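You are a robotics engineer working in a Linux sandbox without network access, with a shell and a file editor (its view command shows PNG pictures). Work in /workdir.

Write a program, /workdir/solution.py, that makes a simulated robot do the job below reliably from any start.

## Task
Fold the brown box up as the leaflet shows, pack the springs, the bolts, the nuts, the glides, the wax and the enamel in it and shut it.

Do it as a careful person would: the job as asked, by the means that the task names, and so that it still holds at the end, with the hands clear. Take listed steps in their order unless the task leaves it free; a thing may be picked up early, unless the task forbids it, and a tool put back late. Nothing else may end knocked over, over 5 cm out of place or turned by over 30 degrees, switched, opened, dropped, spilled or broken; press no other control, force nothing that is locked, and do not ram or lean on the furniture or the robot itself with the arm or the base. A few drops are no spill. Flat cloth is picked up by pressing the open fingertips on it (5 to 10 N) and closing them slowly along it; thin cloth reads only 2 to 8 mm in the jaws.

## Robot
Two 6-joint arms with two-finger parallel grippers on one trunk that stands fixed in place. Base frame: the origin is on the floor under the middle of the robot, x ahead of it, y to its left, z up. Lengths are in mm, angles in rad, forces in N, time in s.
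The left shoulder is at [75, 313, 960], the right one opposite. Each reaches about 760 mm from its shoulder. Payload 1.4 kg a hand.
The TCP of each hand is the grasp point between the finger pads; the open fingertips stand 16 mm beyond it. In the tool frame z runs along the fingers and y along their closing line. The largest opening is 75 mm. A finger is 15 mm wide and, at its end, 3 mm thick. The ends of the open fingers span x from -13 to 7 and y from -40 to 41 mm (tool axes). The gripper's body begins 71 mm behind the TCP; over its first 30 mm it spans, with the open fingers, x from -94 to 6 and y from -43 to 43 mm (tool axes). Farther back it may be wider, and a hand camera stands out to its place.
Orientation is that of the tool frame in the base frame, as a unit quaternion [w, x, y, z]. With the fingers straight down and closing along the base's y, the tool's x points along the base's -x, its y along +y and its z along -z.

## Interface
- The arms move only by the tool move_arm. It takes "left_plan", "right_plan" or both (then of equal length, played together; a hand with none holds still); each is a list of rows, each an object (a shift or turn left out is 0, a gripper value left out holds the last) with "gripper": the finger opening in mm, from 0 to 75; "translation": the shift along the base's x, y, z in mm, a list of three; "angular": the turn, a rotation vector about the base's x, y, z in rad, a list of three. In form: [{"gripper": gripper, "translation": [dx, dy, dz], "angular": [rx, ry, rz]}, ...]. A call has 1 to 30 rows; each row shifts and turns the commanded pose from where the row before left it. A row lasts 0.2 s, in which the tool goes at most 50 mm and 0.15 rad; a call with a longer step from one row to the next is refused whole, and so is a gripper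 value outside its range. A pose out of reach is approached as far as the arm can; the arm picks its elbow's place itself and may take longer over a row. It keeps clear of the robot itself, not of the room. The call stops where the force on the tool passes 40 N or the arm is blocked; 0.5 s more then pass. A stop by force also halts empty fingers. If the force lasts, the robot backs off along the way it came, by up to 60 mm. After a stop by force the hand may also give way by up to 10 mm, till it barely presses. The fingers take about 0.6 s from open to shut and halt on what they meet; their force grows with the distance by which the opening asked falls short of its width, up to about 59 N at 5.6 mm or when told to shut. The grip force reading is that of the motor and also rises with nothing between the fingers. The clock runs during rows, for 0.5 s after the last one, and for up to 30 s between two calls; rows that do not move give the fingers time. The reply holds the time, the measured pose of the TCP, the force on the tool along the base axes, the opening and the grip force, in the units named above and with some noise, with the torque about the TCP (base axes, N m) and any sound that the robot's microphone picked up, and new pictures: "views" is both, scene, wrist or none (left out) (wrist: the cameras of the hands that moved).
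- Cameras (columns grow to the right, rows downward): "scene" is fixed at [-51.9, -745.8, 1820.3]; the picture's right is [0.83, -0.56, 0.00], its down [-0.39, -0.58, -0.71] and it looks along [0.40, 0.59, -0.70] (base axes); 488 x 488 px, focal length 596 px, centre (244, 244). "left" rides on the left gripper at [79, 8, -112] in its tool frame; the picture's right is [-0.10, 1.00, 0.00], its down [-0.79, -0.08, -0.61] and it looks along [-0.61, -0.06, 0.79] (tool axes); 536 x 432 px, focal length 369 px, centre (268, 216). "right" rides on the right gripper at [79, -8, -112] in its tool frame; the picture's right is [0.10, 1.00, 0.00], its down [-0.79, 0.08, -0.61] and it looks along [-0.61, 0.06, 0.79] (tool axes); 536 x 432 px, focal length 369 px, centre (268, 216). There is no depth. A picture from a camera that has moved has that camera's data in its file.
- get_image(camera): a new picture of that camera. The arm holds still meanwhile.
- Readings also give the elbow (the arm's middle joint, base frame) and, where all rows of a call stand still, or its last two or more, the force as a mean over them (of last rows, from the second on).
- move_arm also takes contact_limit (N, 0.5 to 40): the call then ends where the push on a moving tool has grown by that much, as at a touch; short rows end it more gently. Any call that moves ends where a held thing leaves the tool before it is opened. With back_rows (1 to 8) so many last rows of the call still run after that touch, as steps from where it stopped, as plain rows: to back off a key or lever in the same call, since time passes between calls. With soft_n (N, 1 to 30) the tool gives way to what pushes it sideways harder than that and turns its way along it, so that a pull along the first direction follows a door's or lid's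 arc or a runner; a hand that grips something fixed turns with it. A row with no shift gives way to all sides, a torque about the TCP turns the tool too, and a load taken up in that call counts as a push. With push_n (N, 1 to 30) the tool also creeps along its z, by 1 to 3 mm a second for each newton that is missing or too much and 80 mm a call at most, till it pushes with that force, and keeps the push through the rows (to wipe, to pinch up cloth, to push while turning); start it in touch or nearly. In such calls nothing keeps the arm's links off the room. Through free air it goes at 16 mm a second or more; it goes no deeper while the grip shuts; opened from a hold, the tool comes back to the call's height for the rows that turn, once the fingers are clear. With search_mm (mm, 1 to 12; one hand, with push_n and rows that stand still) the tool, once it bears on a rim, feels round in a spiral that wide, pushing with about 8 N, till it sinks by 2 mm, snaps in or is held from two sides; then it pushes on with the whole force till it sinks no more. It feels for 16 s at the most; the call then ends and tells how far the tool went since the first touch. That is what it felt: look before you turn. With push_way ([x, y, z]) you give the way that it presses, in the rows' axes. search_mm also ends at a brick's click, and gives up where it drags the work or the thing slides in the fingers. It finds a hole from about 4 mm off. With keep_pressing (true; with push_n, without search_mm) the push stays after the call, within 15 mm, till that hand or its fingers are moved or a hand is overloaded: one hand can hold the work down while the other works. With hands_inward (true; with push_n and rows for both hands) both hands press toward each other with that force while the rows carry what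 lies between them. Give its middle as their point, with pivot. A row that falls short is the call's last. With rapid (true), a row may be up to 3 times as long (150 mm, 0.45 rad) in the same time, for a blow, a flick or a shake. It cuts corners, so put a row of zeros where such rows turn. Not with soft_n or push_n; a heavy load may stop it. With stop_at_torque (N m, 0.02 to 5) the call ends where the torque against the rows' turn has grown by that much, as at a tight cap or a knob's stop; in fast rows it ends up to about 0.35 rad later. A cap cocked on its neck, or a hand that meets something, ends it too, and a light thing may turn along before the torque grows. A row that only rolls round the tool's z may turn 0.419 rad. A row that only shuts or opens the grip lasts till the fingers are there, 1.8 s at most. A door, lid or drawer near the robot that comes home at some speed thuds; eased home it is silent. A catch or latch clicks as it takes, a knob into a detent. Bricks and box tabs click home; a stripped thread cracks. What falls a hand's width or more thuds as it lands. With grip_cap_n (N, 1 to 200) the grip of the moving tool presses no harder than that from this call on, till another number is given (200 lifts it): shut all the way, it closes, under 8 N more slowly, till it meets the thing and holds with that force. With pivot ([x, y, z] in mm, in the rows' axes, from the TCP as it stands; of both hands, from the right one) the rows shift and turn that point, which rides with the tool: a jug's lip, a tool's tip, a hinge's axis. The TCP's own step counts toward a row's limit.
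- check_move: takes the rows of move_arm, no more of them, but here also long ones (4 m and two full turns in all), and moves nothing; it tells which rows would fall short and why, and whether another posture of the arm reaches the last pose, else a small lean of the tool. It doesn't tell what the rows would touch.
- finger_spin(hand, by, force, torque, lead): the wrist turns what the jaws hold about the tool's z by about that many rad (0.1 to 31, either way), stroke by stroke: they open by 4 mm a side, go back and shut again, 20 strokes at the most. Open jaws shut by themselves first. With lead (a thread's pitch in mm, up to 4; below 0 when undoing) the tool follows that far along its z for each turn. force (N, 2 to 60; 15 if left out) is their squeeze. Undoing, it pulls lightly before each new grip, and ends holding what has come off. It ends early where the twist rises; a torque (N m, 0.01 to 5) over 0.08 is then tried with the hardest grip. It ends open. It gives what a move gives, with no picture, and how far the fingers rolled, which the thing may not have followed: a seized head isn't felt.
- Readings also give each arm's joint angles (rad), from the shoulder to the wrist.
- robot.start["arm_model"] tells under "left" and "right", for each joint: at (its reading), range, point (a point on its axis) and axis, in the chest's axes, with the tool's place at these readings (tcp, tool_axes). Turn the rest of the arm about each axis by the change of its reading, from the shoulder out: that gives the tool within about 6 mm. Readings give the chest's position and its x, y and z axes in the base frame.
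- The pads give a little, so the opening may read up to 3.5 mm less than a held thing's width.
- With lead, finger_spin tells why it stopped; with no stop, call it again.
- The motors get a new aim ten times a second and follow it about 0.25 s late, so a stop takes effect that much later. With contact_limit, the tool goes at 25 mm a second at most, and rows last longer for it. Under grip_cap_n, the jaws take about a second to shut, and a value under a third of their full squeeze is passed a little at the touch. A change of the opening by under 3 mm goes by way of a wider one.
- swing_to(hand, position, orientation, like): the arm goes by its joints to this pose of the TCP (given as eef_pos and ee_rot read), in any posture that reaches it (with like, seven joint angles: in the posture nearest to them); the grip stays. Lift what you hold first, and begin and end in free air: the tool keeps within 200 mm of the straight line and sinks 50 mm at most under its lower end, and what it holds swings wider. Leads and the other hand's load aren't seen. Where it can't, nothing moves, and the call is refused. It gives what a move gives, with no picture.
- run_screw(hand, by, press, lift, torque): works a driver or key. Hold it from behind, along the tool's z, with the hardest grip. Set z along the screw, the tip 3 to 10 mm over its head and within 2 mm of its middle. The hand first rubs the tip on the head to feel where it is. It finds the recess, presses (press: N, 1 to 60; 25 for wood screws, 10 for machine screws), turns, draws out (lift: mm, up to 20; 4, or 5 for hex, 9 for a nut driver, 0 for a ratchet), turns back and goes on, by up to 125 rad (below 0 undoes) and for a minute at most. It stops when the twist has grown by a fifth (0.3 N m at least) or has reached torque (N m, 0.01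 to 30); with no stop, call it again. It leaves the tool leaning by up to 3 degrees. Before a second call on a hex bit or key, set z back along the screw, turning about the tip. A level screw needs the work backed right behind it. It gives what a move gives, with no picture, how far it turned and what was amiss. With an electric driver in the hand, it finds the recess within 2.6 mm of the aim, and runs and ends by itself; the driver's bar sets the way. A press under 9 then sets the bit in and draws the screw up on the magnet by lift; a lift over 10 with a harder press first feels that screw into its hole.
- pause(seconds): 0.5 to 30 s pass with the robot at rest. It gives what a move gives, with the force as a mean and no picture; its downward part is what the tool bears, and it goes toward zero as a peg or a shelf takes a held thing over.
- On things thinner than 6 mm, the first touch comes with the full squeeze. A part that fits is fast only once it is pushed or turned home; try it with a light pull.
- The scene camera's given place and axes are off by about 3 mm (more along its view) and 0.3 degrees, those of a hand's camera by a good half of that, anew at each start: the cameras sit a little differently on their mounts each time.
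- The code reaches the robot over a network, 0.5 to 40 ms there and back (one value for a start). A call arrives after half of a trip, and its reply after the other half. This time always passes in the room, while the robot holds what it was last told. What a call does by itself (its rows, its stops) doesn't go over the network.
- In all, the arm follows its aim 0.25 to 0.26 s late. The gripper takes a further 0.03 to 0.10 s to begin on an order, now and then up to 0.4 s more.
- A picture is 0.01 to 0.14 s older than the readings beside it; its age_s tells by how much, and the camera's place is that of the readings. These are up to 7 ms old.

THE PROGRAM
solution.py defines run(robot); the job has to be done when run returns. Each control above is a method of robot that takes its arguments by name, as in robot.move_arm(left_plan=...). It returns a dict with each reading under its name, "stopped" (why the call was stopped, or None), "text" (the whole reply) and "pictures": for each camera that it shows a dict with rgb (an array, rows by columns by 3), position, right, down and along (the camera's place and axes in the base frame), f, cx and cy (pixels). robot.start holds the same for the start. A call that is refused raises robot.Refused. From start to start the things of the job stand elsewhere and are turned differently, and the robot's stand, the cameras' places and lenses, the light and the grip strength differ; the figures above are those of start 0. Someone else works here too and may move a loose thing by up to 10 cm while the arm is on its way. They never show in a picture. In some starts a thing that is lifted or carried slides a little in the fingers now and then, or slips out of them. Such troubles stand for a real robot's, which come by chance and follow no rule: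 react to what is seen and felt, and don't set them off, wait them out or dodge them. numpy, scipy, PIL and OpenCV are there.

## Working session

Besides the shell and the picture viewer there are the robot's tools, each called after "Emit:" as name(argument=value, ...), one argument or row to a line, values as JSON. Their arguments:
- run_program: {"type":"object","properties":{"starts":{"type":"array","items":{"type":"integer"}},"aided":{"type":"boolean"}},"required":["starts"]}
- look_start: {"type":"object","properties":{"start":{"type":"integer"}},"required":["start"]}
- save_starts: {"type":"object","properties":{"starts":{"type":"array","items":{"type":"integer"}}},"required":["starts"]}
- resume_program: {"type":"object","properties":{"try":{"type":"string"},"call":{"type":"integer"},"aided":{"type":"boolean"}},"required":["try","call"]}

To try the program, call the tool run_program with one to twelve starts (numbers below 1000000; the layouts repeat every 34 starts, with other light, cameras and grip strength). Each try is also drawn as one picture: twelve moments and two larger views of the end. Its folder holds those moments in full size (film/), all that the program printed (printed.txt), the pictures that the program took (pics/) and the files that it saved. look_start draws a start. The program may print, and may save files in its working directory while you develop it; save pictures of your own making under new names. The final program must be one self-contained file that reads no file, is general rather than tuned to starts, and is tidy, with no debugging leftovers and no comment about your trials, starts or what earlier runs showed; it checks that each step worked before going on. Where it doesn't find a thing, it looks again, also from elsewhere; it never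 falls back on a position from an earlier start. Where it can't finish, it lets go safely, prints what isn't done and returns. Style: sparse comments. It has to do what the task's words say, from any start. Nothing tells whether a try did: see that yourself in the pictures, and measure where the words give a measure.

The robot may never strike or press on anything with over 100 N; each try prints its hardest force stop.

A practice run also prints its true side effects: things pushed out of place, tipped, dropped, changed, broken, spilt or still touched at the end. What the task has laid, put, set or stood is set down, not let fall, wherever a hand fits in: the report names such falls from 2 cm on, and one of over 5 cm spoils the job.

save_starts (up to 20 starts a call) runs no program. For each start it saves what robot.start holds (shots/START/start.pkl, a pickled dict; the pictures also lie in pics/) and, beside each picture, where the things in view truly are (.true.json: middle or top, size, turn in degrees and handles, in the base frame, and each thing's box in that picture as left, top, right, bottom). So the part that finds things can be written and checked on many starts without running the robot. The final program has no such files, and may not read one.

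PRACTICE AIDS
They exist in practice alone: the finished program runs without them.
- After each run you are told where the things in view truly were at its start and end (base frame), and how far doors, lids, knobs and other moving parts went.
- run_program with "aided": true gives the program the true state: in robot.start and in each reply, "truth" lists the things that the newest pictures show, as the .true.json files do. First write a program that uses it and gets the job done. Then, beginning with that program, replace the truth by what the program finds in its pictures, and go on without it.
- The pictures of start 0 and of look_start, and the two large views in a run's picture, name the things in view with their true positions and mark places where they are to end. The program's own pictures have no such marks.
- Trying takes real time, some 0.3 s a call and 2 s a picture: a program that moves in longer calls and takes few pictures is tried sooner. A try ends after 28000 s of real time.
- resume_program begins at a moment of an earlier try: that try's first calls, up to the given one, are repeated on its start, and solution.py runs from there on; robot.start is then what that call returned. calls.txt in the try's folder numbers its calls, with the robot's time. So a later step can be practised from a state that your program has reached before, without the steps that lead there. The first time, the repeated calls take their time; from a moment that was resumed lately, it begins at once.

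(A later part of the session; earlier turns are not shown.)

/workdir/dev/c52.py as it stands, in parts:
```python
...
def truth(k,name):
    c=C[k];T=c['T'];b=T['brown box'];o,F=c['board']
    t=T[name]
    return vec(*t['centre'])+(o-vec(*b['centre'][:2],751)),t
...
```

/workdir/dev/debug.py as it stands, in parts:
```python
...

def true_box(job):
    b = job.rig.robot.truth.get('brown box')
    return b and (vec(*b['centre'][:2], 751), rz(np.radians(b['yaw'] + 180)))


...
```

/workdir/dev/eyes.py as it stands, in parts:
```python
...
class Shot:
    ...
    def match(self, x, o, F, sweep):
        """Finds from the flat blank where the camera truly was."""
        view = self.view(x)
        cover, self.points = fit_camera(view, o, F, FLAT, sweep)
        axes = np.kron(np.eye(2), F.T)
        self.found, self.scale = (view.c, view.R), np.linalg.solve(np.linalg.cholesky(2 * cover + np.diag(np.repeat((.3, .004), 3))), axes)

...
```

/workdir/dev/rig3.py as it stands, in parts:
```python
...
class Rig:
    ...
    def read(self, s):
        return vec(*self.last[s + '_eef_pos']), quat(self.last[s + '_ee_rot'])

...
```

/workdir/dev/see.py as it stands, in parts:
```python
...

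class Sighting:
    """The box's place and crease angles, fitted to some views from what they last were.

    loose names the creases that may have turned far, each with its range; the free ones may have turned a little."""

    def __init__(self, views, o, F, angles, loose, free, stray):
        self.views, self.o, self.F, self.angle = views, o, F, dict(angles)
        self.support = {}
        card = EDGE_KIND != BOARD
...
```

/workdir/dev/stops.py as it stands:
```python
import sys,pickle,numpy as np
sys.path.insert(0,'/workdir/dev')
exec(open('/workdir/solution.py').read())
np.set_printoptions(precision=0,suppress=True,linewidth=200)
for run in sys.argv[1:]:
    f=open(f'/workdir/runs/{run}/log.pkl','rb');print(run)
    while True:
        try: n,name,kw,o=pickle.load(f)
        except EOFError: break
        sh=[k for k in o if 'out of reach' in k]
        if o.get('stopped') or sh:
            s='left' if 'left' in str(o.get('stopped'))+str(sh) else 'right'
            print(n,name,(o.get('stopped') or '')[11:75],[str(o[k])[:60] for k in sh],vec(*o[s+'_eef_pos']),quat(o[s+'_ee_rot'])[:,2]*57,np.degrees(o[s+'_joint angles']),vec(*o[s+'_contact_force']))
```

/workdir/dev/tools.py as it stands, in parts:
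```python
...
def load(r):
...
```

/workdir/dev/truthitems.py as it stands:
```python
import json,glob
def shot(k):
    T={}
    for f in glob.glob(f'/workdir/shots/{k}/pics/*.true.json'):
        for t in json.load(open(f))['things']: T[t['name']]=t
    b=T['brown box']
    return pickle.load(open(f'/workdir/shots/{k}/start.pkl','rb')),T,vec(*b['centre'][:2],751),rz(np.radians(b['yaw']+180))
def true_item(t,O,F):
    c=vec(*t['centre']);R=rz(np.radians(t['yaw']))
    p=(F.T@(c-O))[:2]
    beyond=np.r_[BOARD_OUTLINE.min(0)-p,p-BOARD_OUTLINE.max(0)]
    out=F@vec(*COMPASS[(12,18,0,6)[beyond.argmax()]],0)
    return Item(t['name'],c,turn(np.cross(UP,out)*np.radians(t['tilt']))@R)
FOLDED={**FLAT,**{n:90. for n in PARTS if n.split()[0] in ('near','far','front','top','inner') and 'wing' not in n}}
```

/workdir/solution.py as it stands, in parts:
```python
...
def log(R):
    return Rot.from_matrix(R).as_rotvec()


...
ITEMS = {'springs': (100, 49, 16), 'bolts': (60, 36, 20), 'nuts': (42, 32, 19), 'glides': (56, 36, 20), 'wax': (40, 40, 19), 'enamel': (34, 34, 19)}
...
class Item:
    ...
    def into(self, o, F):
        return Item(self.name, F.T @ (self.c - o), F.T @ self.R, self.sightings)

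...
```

```bash
cd /workdir/dev; cat mkstate.py cache52.py b.sh mock.py d6.py; cp ../solution.py old/solution055.py; df -h /workdir | tail -1; free -g | head -2
```

```text
from tools import *
import base64
if len(sys.argv)<3: open('state.py','w').write('\nSTATE = None\n')
else:
    st=[kw['state'] for n,name,kw,o in load(sys.argv[1]) if name=='mark' and kw['label']==sys.argv[2]][-1]
    open('state.py','w').write(f'\nimport pickle, base64\nSTATE = pickle.loads(base64.b64decode({base64.b64encode(pickle.dumps(st))!r}))\n');print('resume',rundir(sys.argv[1]),st['n'])
from lib import *
import io,contextlib
C={}
for k in (0,2,3,5,7,9,12,13,14,16,17,18):
    L=load(f'052_start{k}')
    P=[(n,o) for n,name,kw,o in L if o.get('pictures')]
    T={}
    for n,o in P:
        for t in o.get('truth',[]): T[t['name']]=t
    with contextlib.redirect_stdout(io.StringIO()):
        n,o=P[1];rig=rigat(o);p=o['pictures']['scene']
        sv=View(p,*campose(p),(1,.05),[rig.balls(s) for s in SIGN]);board=find_blank(sv)
        cal={};sur={}
        for s in SIGN:
            sh=[Shot(rigat(o),s) for n,o in P[2:] if n<=23 and s in o['pictures']]
            cal[s]=calibrate(sh,*board)[0];sur[s]=sh
    close=[(n,Shot(rigat(o),s)) for n,o in P if n>24 for s in SIGN if s in o['pictures'] and 'scene' not in o['pictures']]
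    print(k,[len(v) for v in sur.values()],[(n,sh.side) for n,sh in close])
    C[k]=dict(T=T,board=board,cal=cal,sur={s:[sh.__dict__ for sh in v] for s,v in sur.items()},close=[(n,sh.__dict__) for n,sh in close],scene=(p,sv.c,sv.R,[rig.balls(s) for s in SIGN]))
pickle.dump(C,open('c52.pkl','wb'))
print(C[0]['T']['springs'],C[0]['T']['brown box'])
#!/bin/bash
cd /workdir/dev; python3 mkstate.py "$@"; ./build.sh kin.py state.py rig3.py box.py see.py items.py eyes.py plan.py bench.py pack.py fold.py debug.py main.py harness.py
import sys,time,pickle
exec(open('/workdir/solution.py').read())
np.set_printoptions(precision=1,suppress=True,linewidth=200)
class Mock:
    class Refused(Exception): pass
    def __init__(self,start):
        self.start={k:v for k,v in start.items()};self.n=0;self.t=0;self.truth={}
        self.pose={s:(vec(*start[s+'_eef_pos']),quat(start[s+'_ee_rot'])) for s in SIGN};self.grip={s:start[s+'_grip_width'] for s in SIGN}
        self.trail=[]
    def reply(self):
        self.n+=1;o={'stopped':None,'time':self.t,'pictures':{},'text':''}
        for s in SIGN:
            p,R=self.pose[s];q,m=ik(s,p,R)
            if m<0: print('   MOCK out of reach',s,p,round(m,2))
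            o.update({s+'_eef_pos':p.tolist(),s+'_ee_rot':np.roll(Rot.from_matrix(R).as_quat(),1).tolist(),s+'_joint angles':np.insert(q,2,0).tolist(),s+'_grip_width':self.grip[s],s+'_contact_force':[0,0,0],s+'_finger_force':0})
        return o
    def move_arm(self,left_plan=None,right_plan=None,**kw):
        for s,plan in (('left',left_plan),('right',right_plan)):
            for r in plan or []:
                p,R=self.pose[s];d=vec(*r.get('translation',(0,0,0)));a=vec(*r.get('angular',(0,0,0)))
                assert np.linalg.norm(d)<=50 and np.linalg.norm(a)<=.15 and len(plan)<=30 and 0<=r.get('gripper',0)<=75,(r,len(plan))
                self.pose[s]=p+d,turn(a)@R;self.grip[s]=r.get('gripper',self.grip[s])
                q,m=ik(s,*self.pose[s])
                if m<0: print('   MOCK row out of reach',s,self.pose[s][0],round(m,2))
                self.trail.append((self.n,s,*self.pose[s],self.grip[s]))
        if left_plan and right_plan: assert len(left_plan)==len(right_plan)
        self.t+=.2*len(left_plan or right_plan)+.5
        return self.reply()
    def pause(self,seconds): self.t+=seconds;return self.reply()
    def swing_to(self,hand,position,orientation,like=None): self.pose[hand]=vec(*position),quat(orientation);return self.reply()
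    def mark(self,*a,**k): pass
exec(open('mock.py').read());exec(open('truthitems.py').read())
import io,contextlib,traceback
def one(k):
    S,T,O,F=shot(k);r=Mock(S);job=Folder(r);job.board=job.rig.o,job.rig.F=O,F;job.rig.wall=O[1]+525
    job.loose={n:true_item(T[n],O,F) for n in ITEMS if n in T}
    shapes=[]
    def look(self,s,loose={},loaded=False):
        for n in loose:
            if n in EARS and self.angle[n]==0 and len(loose)>1: self.angle[n]=-8
        if 'near' in loose and self.angle['near']>80 and self.angle['far front ear']<50: self.angle['near']=84
        elif 'near' in loose and self.angle['near']>80: self.angle['near']=88
        shapes.append((r.n,self.shape()))
    Folder.look=look;Folder.look_at=lambda *a:None;Folder.seek_box=lambda s:setattr(s.rig,'o',s.rig.o-(min(s.rig.o[0]-445,48),0,0));Folder.locate=lambda s,n:None;Folder.inspect=lambda s,n:print('!! inspect',n);Folder.contents_show=lambda s:False;Folder.locked=lambda s:s.angle['front']>7
    rep=r.reply
    def reply():
        o=rep()
        for s in SIGN:
            o[s+'_grip_width']=max(o[s+'_grip_width'],1.2)
            q=job.rig.aim[s];p,R=fk(s,q)
            if s in job.rig.goal: o.update({s+'_eef_pos':p.tolist(),s+'_ee_rot':np.roll(Rot.from_matrix(R).as_quat(),1).tolist(),s+'_joint angles':np.insert(q,2,0).tolist()})
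        return o
    r.reply=reply
    t=time.time()
    with contextlib.redirect_stdout(io.StringIO()) as f:
        for s in SIGN: job.park(s)
        for label,step,*args in [('sides', job.fold_sides), ('ears', job.fold_ears), ('front', job.fold_front),('x',job.loose.clear),('wings', job.stand_up, 'far wing', 'near wing', 'flap'), ('lid', job.close),('w',job.withdraw)]:
            print('==',label,r.n)
            try: step(*args)
            except Trouble as e: print('!!',e)
            except Exception: print('!!',traceback.format_exc()[-400:].replace('\n',' | '))
    worst={}
    for n,s,p,R,g in r.trail:
        q=ik(s,p,R)[0];p,R=true_pose(s,q,np.zeros(18));hand=(hand_cloud(g)@R.T+p-O);b=arm_balls(s,q,g)
        for key,v in dict(wall=O[1]+525-leftmost(b),leaf=(200+.3*hand[:,2]-hand[:,0])[abs(hand[:,1])<260].min(initial=99),stand=(np.hypot(np.maximum(b[:,0]-162,0),np.maximum(b[:,2]-893,0))-b[:,3])[b[:,2]>815].min()).items():
            worst[key]=min(worst.get(key,(99,)),(round(v),n))
    L=f.getvalue().splitlines();open(f'/tmp/d6_{k}.txt','w').write(f.getvalue())
    rooms=[f"{l.split(' room ')[0][7:].replace('left','L').replace('right','R')} {l.split(' room ')[1].split()[0]}" for l in L if l.startswith('  plan') and ' room ' in l and float(l.split(' room ')[1].split()[0])<6]
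    return f'{k} calls {r.n} t {r.t:.0f} cpu {time.time()-t:.0f} {worst} {rooms}\n'+''.join(l[:300]+'\n' for l in L if any(a in l for a in ('!!','REACH','MOCK',': ')) and 'peek' not in l)[:700]
from multiprocessing import Pool
print(''.join(Pool(2).map(one,list(map(int,sys.argv[1:])),1)))
/dev/vda        252G  4.8G   77G   6% /
               total        used        free      shared  buff/cache   available
Mem:               3           0           3           0           0           3
```

```bash
cd /workdir/dev; mkdir -p looks; cat > replay.py <<'E'
"""replay.py SOLUTION RUN K...: replays logged replies through the program and dumps what every look started from."""
import sys,io,contextlib,pickle,traceback,os
from tools import load
import numpy as np
def one(k):
    G={};exec(open(sys.argv[1]).read(),G)
    L=[e for e in load(f'{sys.argv[2]}_start{k}') if e[1]!='mark']
    class R:
        class Refused(Exception): pass
        def __init__(s): s.start=L[0][3];s.i=0;s.n=0;s.truth={};s.fresh=set();s.note(s.start)
        def note(s,o):
            if o.get('truth'): s.fresh={t['name'].replace('brown box ','') for t in o['truth']}
            for t in o.get('truth',[]) or []: s.truth[t['name'].replace('brown box ','')]=t
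        def __getattr__(s,name):
            def call(**kw):
                if L[s.i+1][1]!=name:
                    if name=='swing_to': raise s.Refused('x')
                    raise SystemExit(f'diverged at {s.i}')
                s.i+=1;s.n=L[s.i][0];s.note(L[s.i][3]);return L[s.i][3]
            return call
    r=R();out=[];V=G['View'];S=G['Sighting']
    init=V.__init__
    def vinit(self,picture,c,R,doubt,arms=(),solids=()):
        init(self,picture,c,R,doubt,arms,solids)
        self.src=(r.n,next((cam for cam,p in L[r.i][3].get('pictures',{}).items() if p['rgb'] is picture['rgb']),None),c,R,doubt,arms)
    V.__init__=vinit
    sinit=S.__init__
    def s2(self,views,o,F,angles,loose,free,stray,*a,**kw):
        sinit(self,views,o,F,angles,loose,free,stray,*a,**kw)
        if r.truth and (not out or out[-1]['n']!=r.n):
            job=G['JOB'];O,FF=G['true_box'](job);D=G['DEV']
            out.append(dict(n=r.n,views=[v.src for v in views],o=o,F=F,angles=dict(angles),loose=loose,free=free,to=job.board[0]+O-D['O'],tF=FF@D['F'].T@job.board[1],
                true={k:r.truth[n]['now'] for k,n in G['TN'].items() if n in r.truth},fresh={k for k,n in G['TN'].items() if n in r.fresh},got=(self.o,self.F,dict(self.angle),self.points,self.share),tilt=r.truth['brown box']['tilt']))
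    S.__init__=s2
    b=G['begin']
    def begin(job): G['JOB']=job;b(job)
    G['begin']=begin
    msg='ok'
    with contextlib.redirect_stdout(io.StringIO()):
        try: G['_run'](r)
        except (SystemExit,Exception) as e: msg=repr(e)[:80]
    pickle.dump(out,open(f'looks/{sys.argv[2]}_{k}.pkl','wb'))
    print(k,len(out),r.i,len(L),msg,flush=True)
from multiprocessing import Pool
Pool(2,maxtasksperchild=1).map(one,sys.argv[3:],1)
E
export OMP_NUM_THREADS=1 OPENBLAS_NUM_THREADS=1; nohup python3 replay.py old/solution055.py 055 18 1 11 6 2 14 19 17 8 9 > /tmp/replay.txt 2>&1 &
cd /workdir/runs; for k in 7 3; do echo "#### $k";  sed -E "s/ +/ /g; s/OFF.*//; s/'//g; s/\[ /[/g; s/ \]/]/g" 055_start$k/out.txt | cut -c1-170 | grep -v " fit " | tail -${N:-22}; done; cat 055_start7/printed.txt | tail -5
```

```text
#### 7
Traceback (most recent call last):
 File "solution.py", line 2283, in run
 _run(_Logged(robot))
 ~~~~^^^^^^^^^^^^^^^^
 File "solution.py", line 2222, in run
 job.withdraw()
 ~~~~~~~~~~~~^^
 File "solution.py", line 1644, in withdraw
 self.park(s)
 ~~~~~~~~~^^^
 File "solution.py", line 1138, in park
 self.travel(s, self.rest_way(s))
 ~~~~~~~~~~~^^^^^^^^^^^^^^^^^^^^^
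 File "solution.py", line 1175, in travel
 return rig.go({s: [v for v, u in zip(ways, ways[1:] + [None]) if v is not u]}, **kw)
 ~~~~~~^^^^^^^^^^^^^^^^^^^^^^^^^^^^^^^^^^^^^^^^^^^^^^^^^^^^^^^^^^^^^^^^^^^^^^^
 File "solution.py", line 231, in go
 self.guard([{s: g[min(k, len(g) - 1)] for s, g in goals.items()} for k in range(count)])
 ~~~~~~~~~~^^^^^^^^^^^^^^^^^^^^^^^^^^^^^^^^^^^^^^^^^^^^^^^^^^^^^^^^^^^^^^^^^^^^^^^^^^^^^^
 File "solution.py", line 223, in guard
 raise Trouble(the arms would meet)
<run_path>.Trouble: the arms would meet
#### 3
48 spot nuts None [349.0, 84.0, 9.0]
50 spot nuts None [349.0, 84.0, 9.0]
52 spot nuts None [349.0, 84.0, 9.0]
54 spot nuts None [349.0, 84.0, 9.0]
56 spot nuts None [349.0, 84.0, 9.0]
58 spot nuts None [349.0, 84.0, 9.0]
60 spot nuts None [349.0, 84.0, 9.0]
62 spot nuts None [349.0, 84.0, 9.0]
64 spot nuts None [349.0, 84.0, 9.0]
66 spot nuts None [349.0, 84.0, 9.0]
68 spot nuts None [349.0, 84.0, 9.0]
70 spot nuts None [349.0, 84.0, 9.0]
72 spot nuts None [349.0, 84.0, 9.0]
74 spot nuts None [349.0, 84.0, 9.0]
76 spot nuts None [349.0, 84.0, 9.0]
78 spot nuts None [349.0, 84.0, 9.0]
80 spot nuts None [349.0, 84.0, 9.0]
81 spot nuts None [349.0, 84.0, 9.0]
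82 spot nuts None [349.0, 84.0, 9.0]
!! sides the nuts cannot be found
85 peek end {near: 0.2, far: 0.1, front: -0.0, top: 0.0, inner: 0.0, back: 0.0, lid: -0.0, flap: -0.0, near wing: 0.0, far wing: 0.0, near front ear: -0.0, near back ear:
== end 85 311
  File "solution.py", line 223, in guard
    raise Trouble('the arms would meet')
<run_path>.Trouble: the arms would meet

!! sides the arms would meet
```

```bash
cd /workdir/runs; sed -E "s/ +/ /g; s/OFF.*//; s/'//g; s/\[ /[/g; s/ \]/]/g" 055_start7/out.txt | cut -c1-170 | grep -v " fit " | awk '/== sides/{on=1} /Traceback/{on=0} on' | tail -32; cd ../dev; python3 - <<'E'
from tools import *
import glob,json
# where items lie relative to the blank, all saved starts
exec(open('/workdir/solution.py').read());exec(open('truthitems.py').read())
ks=sorted(int(d.split('/')[-1]) for d in glob.glob('/workdir/shots/*') if d.split('/')[-1].isdigit())
for k in ks:
    if k>=34: continue
    S,T,O,F=shot(k)
    print(k,O[:2].round(),round(np.degrees(log(F)[2])),' '.join(f"{n[:3]}{tuple(int(v) for v in true_item(T[n],O,F).into(O,F).c[:2])}".replace(' ','') for n in ITEMS if n in T))
E
```

```text
37 21 l at [-148.5 -2. 22.8] err [2. -2. 0.6] [0.1 0.2 0.4] push [7.7 -0.3 -2.5]
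38 32 l at [-143.9 -1. 32.3] err [1.9 -1. 1.4] [0.2 -0. 0.2] push [6.8 -0.2 -3.2]
41 look 163 0.68 moved [1. 0.] err [0.6 -2.4] -0.9 tilt 0 {near: 14/14.6 s10} 
 plan far left room 15.0 place -60 z [5.8 -11.9 -55.4] x [-0. -1. 0.2] hold [-48.4 60. 3.] [14.4 -3.1 -55.1] [0.2 -1. 0.1]
50 look 214 0.88 moved [1. 0.] err [1.5 0.4] -1.1 tilt 0 {} 
54 down l at [157.7 59.2 2.3] err [-3. -0.8 -0.7] [0.1 0.2 -0.3] push [-0.1 0.6 -2.]
55 push l at [153.8 56. 4.3] err [-0.9 -4. 1.3] [-0.1 -0.4 -0.2] push [-9.6 1.3 -0.9]
56 11 l at [153.4 56.8 11.3] err [-0.1 -3.2 -1.6] [0.2 -0.3 -0.1] push [-8.8 1.9 4.4]
57 21 l at [151.8 56.6 21.9] err [1.2 -3.4 -0.3] [0.1 -0.4 -0.1] push [-9.5 2. 4.3]
58 32 l at [146.8 56.4 32.2] err [1. -3.6 1.3] [-0.2 -0.2 0.5] push [-9.8 1.6 3.4]
61 look 147 0.74 moved [0. 0.] err [2.6 1.6] -1.1 tilt 0 {far: 18/14.4 s7} 
 plan near left room 7.9 place 0 z [-15.7 0. -54.8] x [0. 1. 0.] hold [48.4 -30. 3.] [-13.3 32.5 -44.9] [-0.8 -0.6 -0.2]
70 look 206 0.82 moved [0. 0.] err [1.3 -0.8] -1.0 tilt 0 {} 
73 28 now 46 extra [0. 0. 0.] l at [-147.5 -1. 24.8] err [1.8 -1. -0.1] [-0.1 0.1 0.2] push [4.8 0.1 -0.8]
74 59 now 66 extra [-0.3 0.1 0.] l at [-126.9 -1.1 46.] err [3.2 -1.1 -0.4] [-0. -0.1 -0.] push [4.4 0.1 -0.7]
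75 79 now 83 extra [-0.7 0.3 0.] l at [-109.1 -1.3 53.6] err [4.5 -1.3 0.3] [0. -0.5 0.1] push [3. 0.4 -1.9]
76 96 now 98 extra [-1.4 0.5 0.] l at [-95.9 -0.3 54.7] err [1.3 -0.3 0.2] [0.2 -0.2 0.2] push [2. 0.6 -1.2]
77 111 now 108 extra [-1.6 0.6 0.] l at [-85.7 -0.4 53.8] err [-1.5 -0.4 2.1] [0.2 0.5 -0.] push [1.6 1. -3.8]
78 121 now 118 extra [-1.4 0.6 0.] l at [-83. -0.7 40.1] err [-1.3 -0.7 2.6] [0.1 0.7 0.2] push [1.4 1.1 -4.9]
79 131 now 129 extra [-1.2 0.7 -3.9] l at [-78.4 0.5 32.6] err [-1.9 0.5 -0.3] [0. 0.5 0.3] push [1.8 0.6 -5.2]
80 142 now 139 extra [-0.9 0.6 -3.5] l at [-73.3 0.2 28.4] err [-1.4 0.2 1.9] [0.1 0.5 0.4] push [1. 1. -8.]
81 152 now 143 extra [-0.7 0.6 -6.2] l at [-74.4 0.2 24.3] err [-5.6 0.2 3.4] [0.4 1.7 0.9] push [1.4 1.1 -12.2]
82 153 now 146 extra [0.1 0.6 -11.4] l at [-72.9 -1.2 23.] err [-4.5 -1.2 2.8] [0.2 1.5 0.9] push [2.4 0.9 -15.7]
83 153 now 147 extra [0.8 0.8 -12.3] l at [-74.1 0.7 21.3] err [-5.8 0.7 1.2] [0.4 1.6 0.7] push [3.2 0.8 -15.4]
84 153 now 149 extra [1.7 0.7 -12.3] l at [-71.7 -0.8 21.3] err [-3.4 -0.8 1.1] [0.1 1.6 0.8] push [4.2 0.7 -14.8]
85 153 now 149 extra [2.2 0.8 -12.3] l at [-73.8 1.5 19.8] err [-5.4 1.5 -0.4] [0.2 1.7 0.7] push [4.9 0.7 -13.3]
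86 153 now 148 extra [3. 0.5 -11.8] l at [-74.2 1.6 20.2] err [-5.9 1.6 0.] [0.3 1.7 0.6] push [5.6 0.5 -13.1]
87 153 now 148 extra [3.9 0.3 -11.8] l at [-74.3 2. 20.1] err [-6. 2. -0.] [0.3 1.4 0.5] push [6.4 0.1 -12.9]
88 153 now 149 extra [4.8 0. -11.8] l at [-72.9 1.2 20.3] err [-4.6 1.2 0.2] [0.4 1.5 0.5] push [7.3 -0.1 -13.9]
 STOP stopped in row 2 (left hand): the arm was blocked (hand on something o []
near: a hand was stopped
!! sides the arms would meet
0 [489. 143.] 0 spr(151,361) bol(20,263) nut(-136,354) gli(146,-488) wax(91,-504) ena(193,-408)
1 [410.  52.] 0 spr(71,357) bol(86,251) nut(-104,324) gli(29,-553) wax(-83,-549) ena(-181,-402)
2 [460. 152.] 0 spr(-34,345) bol(145,363) nut(-166,227) gli(-165,-471) wax(98,-555) ena(-66,-499)
3 [501.  48.] -1 spr(131,320) bol(-114,382) nut(-187,-8) gli(-140,-460) wax(-57,-524) ena(24,-439)
4 [410.  52.] 0 spr(59,342) bol(-157,368) nut(-160,202) gli(139,-463) wax(-28,-556) ena(-145,-443)
5 [448. 120.] -1 spr(109,352) bol(-15,372) nut(-149,346) gli(179,-377) wax(-1,-523) ena(-146,-466)
6 [448. 172.] 1 spr(119,340) bol(-159,270) nut(-142,342) gli(165,-371) wax(-15,-414) ena(-129,-567)
7 [360.  38.] 0 spr(164,342) bol(9,369) nut(-177,210) gli(-73,-407) wax(-118,-535) ena(-4,-472)
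8 [410.  14.] 0 spr(65,309) bol(-140,230) nut(133,371) wax(-136,-365) ena(12,-520)
9 [510.  47.] 0 spr(138,288) bol(-145,220) nut(-18,348) gli(109,-504) wax(-35,-418) ena(-181,-326)
10 [410.  52.] 0 spr(189,277) bol(-165,368) nut(59,249) gli(166,-391) wax(125,-519) ena(-73,-495)
11 [360. 102.] 0 spr(135,361) bol(-47,366) nut(47,261) gli(159,-502) wax(-109,-553) ena(-10,-499)
12 [503.  51.] 0 spr(-52,316) bol(110,359) nut(-151,362) gli(-102,-443) wax(12,-525) ena(-93,-524)
13 [460. 102.] 0 spr(70,378) bol(-59,365) nut(-167,222) gli(30,-471) wax(-86,-543) ena(-184,-256)
14 [449. 136.] 0 spr(182,318) bol(-105,380) nut(-17,260) gli(26,-585) wax(-65,-420) ena(115,-579)
15 [460. 102.] 0 spr(80,332) bol(-164,342) nut(-131,199) gli(168,-370) wax(43,-446) ena(-182,-374)
16 [410.  52.] 0 spr(-26,364) bol(-127,290) nut(132,345) gli(104,-443) wax(-152,-537) ena(-178,-425)
17 [360. 152.] 0 spr(182,297) bol(-25,380) nut(37,367) gli(-158,-396) wax(20,-448) ena(50,-546)
18 [497. 150.] 2 spr(154,316) bol(-46,383) nut(-148,332) gli(153,-519) wax(-91,-442) ena(-99,-534)
19 [461.  96.] 0 spr(140,330) bol(166,210) nut(-166,268) gli(45,-417) wax(-165,-387) ena(147,-469)
```

```bash
cd /workdir/runs; f(){ awk -v a=$2 -v b=$3 '$1+0>=a && $1+0<=b' 055_start$1/out.txt | sed -E "s/ +/ /g; s/OFF.*//; s/'//g; s/\[ /[/g; s/ \]/]/g; s/extra \[[^]]*\] //" | cut -c1-140; }; grep "plan far wing\|plan flap" 055_start19/out.txt | cut -c1-170 | sed -n 3,5p; f 19 890 918 | head -16; echo; f 19 970 996 | head -12; echo; grep "plan far wing" 055_start6/out.txt | cut -c1-170; f 6 620 652 | head -14; cat /tmp/replay.txt; cd ../dev; python3 stops.py 055_start7 055_start2 | cut -c1-400
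```

```text
  plan far wing right room 13.9 place 0 z [ 14.4  23.2 -50.1] x [-0.1  0.9  0.4] hold [ -28. -255.    3.] [ 17.2 -20.5 -50.3] [0.8 0.6 0. ]
  plan flap right room 15.0 place 30 z [  0.   0. -57.] x [-1.  0.  0.] hold [ -30.  -207.5    3. ] [  9.9 -10.9 -55.1] [-0.7 -0.7 -0. ]
  plan far wing right room 6.4 place 30 z [ 15.7   0.  -54.8] x [0. 1. 0.] hold [ -28. -285.    3.] [ 21.6 -27.6 -44.9] [ 0.2  0.9 -0.4]
890 look 116 0.64 moved [11. 2.] err [-0.2 0.8] 0.6 tilt 0 {} 
896 26 now 52 r at [146.1 -252.5 24.5] err [7.6 2.5 4.5] [-0.2 -1. 0.4] push [-4.7 -0.5 1.]
897 65 now 63 r at [119.4 -252.9 43.7] err [1.8 2.1 1.7] [-0.3 -0.3 0.3] push [-6.2 -1. 1.3]
898 76 now 70 r at [112.5 -252.6 48.5] err [2.9 2.4 3.4] [0. -0.1 0.] push [-5.6 -1.1 0.5]
899 83 now 89 r at [101.9 -252.5 46.3] err [-2.4 2.5 -0.1] [0.1 0.9 -0.] push [-6. -2.1 1.2]
900 102 now 110 r at [84.6 -253. 44.7] err [-4.2 2. -1.4] [-0.8 1.7 -0.1] push [-3.9 -2.3 2.]
901 123 now 115 r at [85. -253.3 36.1] err [6.5 1.7 2.8] [-0.2 -0.5 -0.1] push [-3.9 -2.7 0.1]
903 128 now 157 r at [61.9 -259.3 18.1] err [-14.4 -4.3 -12.2] [-2.6 3.8 -0.2] push [-3. -2.7 0.]
904 156 now 123 r at [85. -250. 27.6] err [15.1 5. 12.4] [0.6 -2.8 0.3] push [-1.4 -1.6 1.3]
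906 136 now 169 r at [55. -264.1 11.6] err [-19. -9.1 -14.3] [-3.6 4.7 -0.1] push [-2.4 -0.9 -9.8]
907 156 now 115 r at [91.3 -250.1 30.2] err [21.5 4.9 15.] [0.8 -3.4 -0.1] push [-1. -0.7 1.]
908 128 now 13 r at [41.6 -272.2 8.3] err [-34.6 -17.2 -22.] [-7. 9.2 0.1] push [0.2 2.7 -9.]
910 26 now 159 r at [78.9 -248.8 17.2] err [-59.6 6.2 -2.8] [1.6 15. 3.9] push [9.6 4.1 -18.8]
911 156 now 127 r at [102.1 -270.1 12.1] err [32.3 -15.1 -3.1] [-5.6 -4.8 -3.5] push [2.6 -1.4 1.6]
912 140 now 102 r at [101.9 -256.9 31.8] err [28.8 -1.9 8.4] [-1.9 -4. -1.9] push [1.1 0.9 -0.6]
913 115 now 112 r at [82.9 -248.4 43.9] err [4. 6.6 0.8] [-0.5 1.5 -0.4] push [0.2 -0.7 1.4]

970 look 129 0.78 moved [12. 3.] err [-0.3 0.7] 0.4 tilt 0 {} 
975 29 now 39 r at [-13.4 -369.1 29.8] err [16.6 3.9 7.5] [-0.3 -2.3 0.1] push [-1.2 5. -9.8]
976 52 now 57 r at [-11.8 -357.3 45.6] err [18.2 4.4 9.2] [-0.4 -2.6 0.] push [-4. 4.5 -11.9]
977 70 now 73 r at [-21.4 -345. 55.6] err [8.6 4.7 12.] [-0. -0.5 -0.] push [-5.9 3.7 -14.9]
978 86 now 16 r at [-47.3 -330.1 64.4] err [-17.3 7.2 17.6] [0.6 5.9 -0.4] push [-5.1 1.5 -18.4]
979 29 now 56 r at [-40.8 -360. 34.9] err [-10.8 13. 12.6] [2.2 4.7 -0.7] push [-2.1 -0.2 -13.3]
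980 69 now 73 r at [-31.2 -345.6 54.3] err [-1.2 4.3 10.7] [0.1 2.1 -0.2] push [-1.6 -0.2 -12.5]
981 86 now 83 r at [-31.4 -337.7 56.6] err [-1.4 -0.5 9.8] [-1.2 2. 0.1] push [-1.3 -0.6 -11.6]
982 96 now 89 r at [-29.9 -331.9 57.5] err [0.1 -2.5 10.6] [-1.7 1.7 0.4] push [-1.4 -0.5 -13.1]
983 102 now 96 r at [-32.1 -329.9 44.8] err [-2.1 -3.3 9.4] [-1.7 1.9 0.2] push [-1.2 -0.7 -11.7]
984 109 now 102 r at [-26.8 -325.1 43.8] err [3.2 -2.2 9.5] [-1.7 1.1 0.1] push [-1.3 -0.5 -12.8]
985 115 now 107 r at [-26.8 -321.7 41.7] err [3.2 -1.9 9.5] [-1.7 1.2 0.1] push [-1.8 -0.3 -13.2]

  plan far wing right room 14.5 place 60 z [ 11.6  11.9 -54.5] x [-0.   1.   0.2] hold [ -28. -315.    3.] [  2.4 -26.7 -50.3] [ 0.8  0.6 -0.3]
  plan far wing right room 13.8 place 30 z [ 15.4  11.9 -53.6] x [-0.1  1.   0.2] hold [ -28. -285.    3.] [ 18.1 -19.7 -50.3] [ 0.7  0.7 -0. ]
  plan far wing right room 7.5 place 60 z [  7.8  11.9 -55.2] x [-0.   1.   0.2] hold [ -28. -315.    3.] [ 25.8  -7.  -50.3] [-0.7 -0.7 -0.3]
620 look 130 0.84 moved [6. 14.] err [1.9 -0.3] -0.3 tilt 0 {} 
626 30 now 17 r at [141.1 -281.4 24.6] err [3.9 3.6 1.9] [0. -0.6 0.1] push [-5.5 -1.2 2.2]
627 30 now 36 r at [138.9 -282. 22.6] err [1.8 3. -0.1] [0.1 -0.3 0.2] push [-6.1 -1.8 1.9]
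628 49 now 45 r at [130.6 -282.3 33.9] err [2.6 2.7 -0.8] [0.1 -0.5 0.3] push [-6.9 -2.6 2.6]
629 58 now 43 r at [126.4 -281.7 42.] err [4.4 3.3 2.6] [-0.2 -0.6 0.5] push [-6.6 -2.3 2.]
630 56 now 44 r at [126.8 -282.4 40.9] err [3. 2.6 2.7] [-0.3 -0.3 0.4] push [-6.8 -2.3 1.3]
631 57 now 45 r at [125.8 -282.6 42.6] err [3. 2.4 3.7] [-0.1 -0.2 0.5] push [-6.5 -2. 0.]
632 58 now 50 r at [124.5 -282.8 42.5] err [1.9 2.2 3.5] [-0.1 -0.1 0.5] push [-6.9 -2.3 -0.3]
633 63 now 52 r at [121.4 -282.3 46.7] err [2.2 2.7 5.5] [-0.1 0.3 0.6] push [-6. -1.7 -1.7]
634 65 now 59 r at [118.3 -282.4 47.8] err [0.9 2.6 5.8] [-0.1 0.5 0.7] push [-5.7 -1.7 -2.5]
635 72 now 77 r at [107.6 -282.6 48.5] err [-4.9 2.4 4.3] [0.2 1.6 0.9] push [-5.2 -2. -3.2]
636 90 now 106 r at [85.9 -284.8 46.1] err [-12.4 0.2 -0.8] [-0.2 3.7 1.1] push [-2.2 -2.3 -2.6]
637 119 now 112 r at [87.5 -285.1 34.3] err [5.6 -0.1 2.5] [-0.1 -0.2 -0.2] push [-3.5 -3.6 -1.8]
638 125 now 123 r at [80.1 -286.3 29.9] err [1.1 -1.3 0.] [-0.4 0.6 -0.2] push [-3.8 -3.5 -1.5]
055_start7
89 move_arm row 2 (left hand): the arm was blocked (hand on something outsid [] [286.  39. 790.] [-18.   1. -54.] [ 48.  47.   0.  86.  60.  78. -42.] [-2. -1.  4.]
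055_start2
343 move_arm row 3 (left hand): the held thing left the tool; the commanded p [] [452. 234. 795.] [  1.  14. -55.] [ 14.  49.   0.  79.  54. 104.  13.] [ 3. -2.  1.]
865 move_arm row 8 (right hand): the force on the tool passed its limit at 40 [] [ 471. -223.  764.] [ 12.  41. -38.] [-6. 50.  0. 97. 21. 42.  0.] [-3.  0.  1.]
```

```bash
cd /workdir/runs; python3 - <<'E'
import re,glob
import numpy as np
for f in sorted(glob.glob('/workdir/runs/05[0-5]_start*/out.txt')):
    last=None;plan='';out=[]
    for l in open(f):
        if l.startswith('  plan') or l.startswith('  nudge') or l.startswith('  choose'): plan=' '.join(l.split()[1:5]).split(' room')[0].split(' cost')[0].split(' (')[0]
        if ' drag ' in l: plan+='*' if not plan.endswith('*') else ''
        m=re.match(r'(\d+) look \d+ \S+ moved \[(.*?)\]',l)
        if m:
            v=np.array(m[2].split(),float)
            if last is not None and np.linalg.norm(v-last)>11: out.append(f'{m[1]} {plan} {(v-last).astype(int).tolist()}')
            last=v
    if out: print(f.split('/')[-2],'; '.join(out)[:330])
E
cat /tmp/replay.txt; ls 055_start18
```

```text
055_start14 185 near back ear right [9, 10]; 222 near back ear right [9, 9]
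055_start17 668 beside 15.0 [3, 24]; 689 beside 15.0 [3, 16]; 710 beside 15.0 [-1, 26]
055_start18 370 springs left [-2, 23]
055_start19 1148 beside 12.333333333333334 [13, 18]; 1185 beside 12.333333333333334 [10, 18]
055_start6 175 near back ear right [2, 16]; 813 beside 9.0 [0, 12]
055_start9 745 glides right [-59, 75]
calls.txt
film
film.png
log.pkl
out.txt
pics
printed.txt
solution.py
```

```bash
cd /workdir/dev; cat /tmp/replay.txt; cat ed.py; cat items.py | sed -n 1,188p
```

```text
def sub(f,*pairs):
    s=open(f).read()
    for a,b in pairs:
        assert s.count(a)>=1,(f,a)
        s=s.replace(a,b)
    open(f,'w').write(s)


ITEMS = {'springs': (100, 49, 16), 'bolts': (60, 36, 20), 'nuts': (42, 32, 19), 'glides': (56, 36, 20), 'wax': (40, 40, 19), 'enamel': (34, 34, 19)}
# bearing, least strength and spread of each colour in the plane of log(R/G) and log(G/B)
HUES = {'bolts': (228, .18, .5), 'nuts': (84, .5, .17), 'glides': (138, .17, .55), 'wax': (6, .28, .35), 'enamel': (306, .15, .55)}
COMPASS = np.array([level(a)[:2] for a in range(0, 360, 15)])


def is_round(name):
    return ITEMS[name][0] == ITEMS[name][1]


def item_skin(name):
    half = vec(*ITEMS[name]) / 2
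    if is_round(name):
        return np.array([(*xy * k, z) for xy in COMPASS for k, z in ((1, 1), (1, -1), (.5, -1))]) * half
    return grid(np.linspace(-1, 1, 9), np.linspace(-1, 1, 5), (-1, 1)) * half


ITEM_SKIN = {name: item_skin(name) for name in ITEMS}


class Item:
    """An item with its middle c and axes R."""

    def __init__(self, name, c, R, sightings=()):
        self.name, self.c, self.R, self.half, self.sightings = name, c, R, vec(*ITEMS[name]) / 2, list(sightings)

    def skin(self):
        return ITEM_SKIN[self.name] @ self.R.T + self.c

    def into(self, o, F):
        return Item(self.name, F.T @ (self.c - o), F.T @ self.R, self.sightings)

    def out_of(self, o, F):
        return Item(self.name, F @ self.c + o, F @ self.R, self.sightings)

    def tilt(self):
        return np.degrees(np.arccos(min(1, abs(self.R[2, 2]))))

    def toppled(self):
        """The item once it has tipped from its lowest edge onto a face."""
        skin, k = self.skin(), 2 if self.tilt() < 60 else abs(self.R[2]).argmax()
        up = self.R[:, k] * np.sign(self.R[2, k])
        Q = turn(np.cross(up, UP) * np.arccos(min(up[2], 1)) / max(np.hypot(*up[:2]), 1e-6) * (k == 2 or not is_round(self.name)))
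        foot = skin[skin[:, 2].argmin()]
        return Item(self.name, Q @ (self.c - foot) + foot, Q @ self.R)

    def gaps(self, points):
        P = abs((points - self.c) @ self.R)
        if is_round(self.name):
            P[:, 0], P[:, 1] = np.hypot(P[:, 0], P[:, 1]), 0
        P -= self.half
        return np.linalg.norm(np.maximum(P, 0), axis=1) + np.minimum(P.max(1), 0)


def ground(P, board):
    """The height of the table, the board or the flat card under points of the base frame, with some room at the edges."""
    o, F = board
    xy = ((P - o) @ F)[:, :2]
    outside = np.maximum(BOARD_OUTLINE.min(0) - xy, xy - BOARD_OUTLINE.max(0)).max(1)
    return BOARD_TOP - np.clip(outside * 3 - 6, 0, 11) + 3 * (abs(xy - (0, -140)) < (152, 250)).all(1)


def coloured_blobs(view, name):
    """Picture outlines of the item's colour; those that may belong together are joined."""
    bearing, least, spread = HUES[name]
    along, across = [view.tint @ level(bearing + k)[:2].astype(np.float32) for k in (0, 90)]
    mask = cv2.morphologyEx(((along > least) & (abs(across) < along * spread)).astype(np.uint8), cv2.MORPH_CLOSE, np.ones((3, 3)))
    contours = cv2.findContours(cv2.morphologyEx(mask, cv2.MORPH_OPEN, np.ones((3, 3))), cv2.RETR_EXTERNAL, cv2.CHAIN_APPROX_NONE)[0]
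    blobs = [(view.on_level(c[:, 0], BOARD_TOP + 8), c[:, 0]) for c in contours]
    blobs = [(P.mean(0), uv) for P, uv in blobs if 10 < np.ptp(P, axis=0).max() < ITEMS[name][0] * 1.5 + 25]
    return [np.concatenate([uv for p, uv in blobs if np.linalg.norm(p - place) < ITEMS[name][0] * .7]) for place, _ in blobs]


def banded_blobs(view):
    """Picture outlines of two dark ends with a light label between them, as the springs show."""
    P = grid(np.arange(-800, 800, 3.), np.arange(60, 900, 3.), (BOARD_TOP + 10,))[:, [1, 0, 2]].reshape(280, -1, 3)
    uv = view.project(P)[0]
    light, _, yellow, _ = cv2.blur(view.sample(uv), (3, 3)).transpose(2, 0, 1)
    uv = uv.astype(np.float32)
    unseen = cv2.remap(view.arms, uv[..., 0], uv[..., 1], cv2.INTER_NEAREST, borderValue=1).astype(np.float32)
    lit, dark = np.pad(light - 9 * unseen - np.maximum(yellow - .3, 0), 24), np.pad(light + 9 * unseen, 24, constant_values=9)
    scores = []
    for yaw in range(0, 180, 10):
        def at(plane, xs, ys):
            return [plane[24 + i:, 24 + j:][:len(P), :P.shape[1]] for i, j, _ in np.rint(grid(xs, ys, (0,)) @ rz(np.radians(yaw)).T / 3).astype(int)]
        ends = np.max(at(dark, (-38, 38), (-13, 13)), 0)
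        around = np.mean(np.minimum(at(dark, (-38, 38), (-40, 40)) + at(dark, (-64, 64), (0,)), ends + .6), 0)
        scores.append(np.minimum(np.min(at(lit, (-15, 15), (-13, 13)), 0) - ends, (around - ends) * 2) + np.mean(at(lit, (-19, 19), (-17, 17)), 0) / 9 - np.mean(at(dark, (-31, 31, -44, 44), (-18, 18)), 0).clip(0, 6) / 9)
    k, i, j = np.unravel_index(np.argmax(scores), np.shape(scores))
    if scores[k][i, j] < .5:
        return []
    R, mask = rz(np.radians(10 * k)), np.zeros_like(view.arms)
    for end in (-1, 1):
        core, room = [view.project(grid(vec(*xs) * end, ys, zs) @ R.T + P[i, j])[0] for xs, ys, zs in (((34, 38, 42), (-12, -4, 4, 12), (0,)), ((24, 58), (-32, 32), (-14, 2)))]
        shade = np.median(view.sample(core[None])[0, :, 0])
        mask |= cv2.fillConvexPoly(np.zeros_like(mask), cv2.convexHull(room.astype(np.int32)), 1) & (view.planes[..., 0] < shade + .19)
    uv = cv2.findNonZero(cv2.morphologyEx(mask & ~view.arms, cv2.MORPH_OPEN, np.ones((3, 3))))
    return [] if uv is None else [cv2.convexHull(uv)[:, 0]]


def outlines(view, name, board, z):
    """Where a picture shows something like the item: (place, picture outline, how far its area is off)."""
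    length, width, height = ITEMS[name]
    found = []
    for uv in coloured_blobs(view, name) if name in HUES else banded_blobs(view):
        moments = cv2.moments(cv2.convexHull(view.on_level(uv, z)[:, :2].astype(np.float32)))
        place = vec(moments['m10'], moments['m01'], z * moments['m00']) / max(moments['m00'], 1)
        slant = np.linalg.norm((view.c - place)[:2]) / (view.c - place)[2]
        share = moments['m00'] / (length * width * (.79 if is_round(name) else 1) + slant * height * (length + width) / 2)
        x, y, _ = (place - board[0]) @ board[1]
        if .5 < share < 1.5 and -340 < x < 340 and -760 < y < 560 and view.arms[uv[:, 1], uv[:, 0]].mean() < .4:
            found.append((place, uv, abs(share - 1)))
    return found


def at_rest(name, p, R0, floor):
    """An item at p (x, y, turn) in the board's frame, on a level floor or, with None, leaning on the board's rim; and how far that is from possible."""
    R = rz(p[2] / 40) @ R0
    skin = ITEM_SKIN[name] @ R.T
    beyond = np.r_[BOARD_OUTLINE.min(0) - p[:2], p[:2] - BOARD_OUTLINE.max(0)]
    out, d = COMPASS[(12, 18, 0, 6)[beyond.argmax()]], beyond.max()
    extent, c = (skin[:, :2] @ out).max(), vec(*p[:2], (floor or 0) - skin[:, 2].min())
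    if floor is not None:
        return c, R, max(0, extent - d - 2 if floor < 0 else d - 1)
    Q, rim = turn(vec(-out[1], out[0], 0) * np.arcsin(11 / max(d + extent, 14))), vec(*p[:2] - out * d, 0)
    return Q @ (c - rim) + rim, Q @ R, max(0, -d - 5, d - extent)


def fit_item(name, sightings, board, height):
    """The resting pose whose silhouettes match (view, outline) pairs best, and the mismatch. The last pair counts most for the place."""
    o, F = board
    bounds = []
    for view, uv in sightings:
        reach = uv @ COMPASS.T
        rim = uv[reach.argmax(0)]
        clear = view.inside(rim) & (view.sample((rim + 2 * COMPASS)[None])[0, :, 3] < (.5 if name in HUES else 2))
        clear &= cv2.dilate(view.arms, np.ones((7, 7)))[rim[:, 1], rim[:, 0]] == 0
        scale = np.linalg.norm(view.c - view.on_level(rim, BOARD_TOP).mean(0)) / view.f
        weight = clear / (.7 + .6 / scale)
        pan = COMPASS * weight[:, None] * (.5 if view is sightings[-1][0] else 2) / scale
        bounds.append((view, reach.max(0) + (.3 if name in HUES else .8), weight, np.linalg.inv(np.linalg.cholesky(np.eye(len(pan)) + pan @ pan.T))))
    (x, y), (a, b), yaw = cv2.minAreaRect(((view.on_level(uv, BOARD_TOP + height + 8) - o) @ F)[:, :2].astype(np.float32))
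    floors, doubt = ((max(height, 3),), (200, 6, 5, 5)) if abs(x) < 115 and -350 < y < 105 else ((0, None, -11), (200, 1, 1.5, 1.5))

    def pose(p, R0, floor):
        c, R, wrong = at_rest(name, p[:3] + (x, y, 0), R0, floor)
        return Item(name, c + UP * p[3], turn((*p[4:] / 40, 0)) @ R, sightings).out_of(o, F), wrong

    def misses(p, R0, floor):
        item, wrong = pose(p, R0, floor)
        skin, k = item.skin(), abs(item.R[2]).argmax()
        upper = (skin - item.c) @ item.R[:, k] * item.R[2, k] > -1
        out = [p[2:] / doubt, [wrong / 1.5]]
        for view, seen, weight, whiten in bounds:
            reach = view.project(skin)[0] @ COMPASS.T - seen
            # a shaded flank may be missing from the outline
            least = np.clip(0, reach[upper].max(0), reach.max(0))
            miss = whiten @ ((least + 1.5 * np.tanh((reach.max(0) - least) / 3)) * weight)
            out.append(np.sign(miss) * np.sqrt(2 * np.log1p(miss ** 2 / 2)))
        return np.concatenate(out)
    headings = [rz(np.radians(yaw + 90 * (a < b) + k)) for k in (0, 60, 120)]
    starts = [(0, R0) for R0 in headings[:1 if is_round(name) else 3]] + [(2 if is_round(name) else 6, R0 @ rx(np.pi / 2)) for R0 in headings[:3 if is_round(name) else 1]]
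    fits = [(least_squares(misses, np.zeros(6), args=(R0, floor), max_nfev=12, x_scale=3, ftol=1e-2), price, R0, floor)
            for price, R0 in starts for floor in floors if at_rest(name, vec(x, y, 0), R0, floor)[2] < 20 and not (price and floor is None)]
    fit, _, R0, floor = min(fits, key=lambda f: f[0].cost + f[1])
    return pose(fit.x, R0, floor)[0], fit.cost / max(sum((b[2] > 0).sum() for b in bounds) - 6, .1)


def find_item(name, views, board, known=None):
    """The item that most of the views agree on, or None. What was seen of it before helps, unless it has been moved."""
    height = known.skin()[:, 2].min() - BOARD_TOP if known else 0
    height *= 0 < height < 30
    seen = [(place, view, uv, off) for view in views for place, uv, off in outlines(view, name, board, BOARD_TOP + height + 8)]
    groups = [{id(view): (off, view, uv) for p, view, uv, off in sorted(seen, key=lambda a: -a[3]) if np.linalg.norm(p - place) < 25} for place, *_ in seen]
    tried = []
    for group in sorted(groups, key=lambda g: -sum(1 - off for off, _, _ in g.values())):
        sightings = [(view, uv) for _, view, uv in sorted(group.values(), key=lambda a: a[0])[3::-1]]
        if len(tried) < 4 and not any(uv is other for other in tried for _, uv in sightings):
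            view, uv = sightings[-1]
            there = known and np.linalg.norm((view.on_level(uv, known.c[2]).mean(0) - known.c)) < 15
            for earlier in (known.sightings[-3:], []) if there else ([],):
                item, misfit = fit_item(name, earlier + sightings, board, height)
                print('   fit', name, len(earlier), len(group), item.c, f'tilt {item.tilt():.0f} misfit {misfit:.2f}')  #D
                if misfit < .7:
                    return item
            tried.append(uv)
```

```bash
ps aux | grep replay | head -4; cat /tmp/replay.txt; ls /workdir/dev/looks
```

```text
agent    10670  0.0  0.0   4320  2612 ?        S    05:01   0:00 grep replay
```

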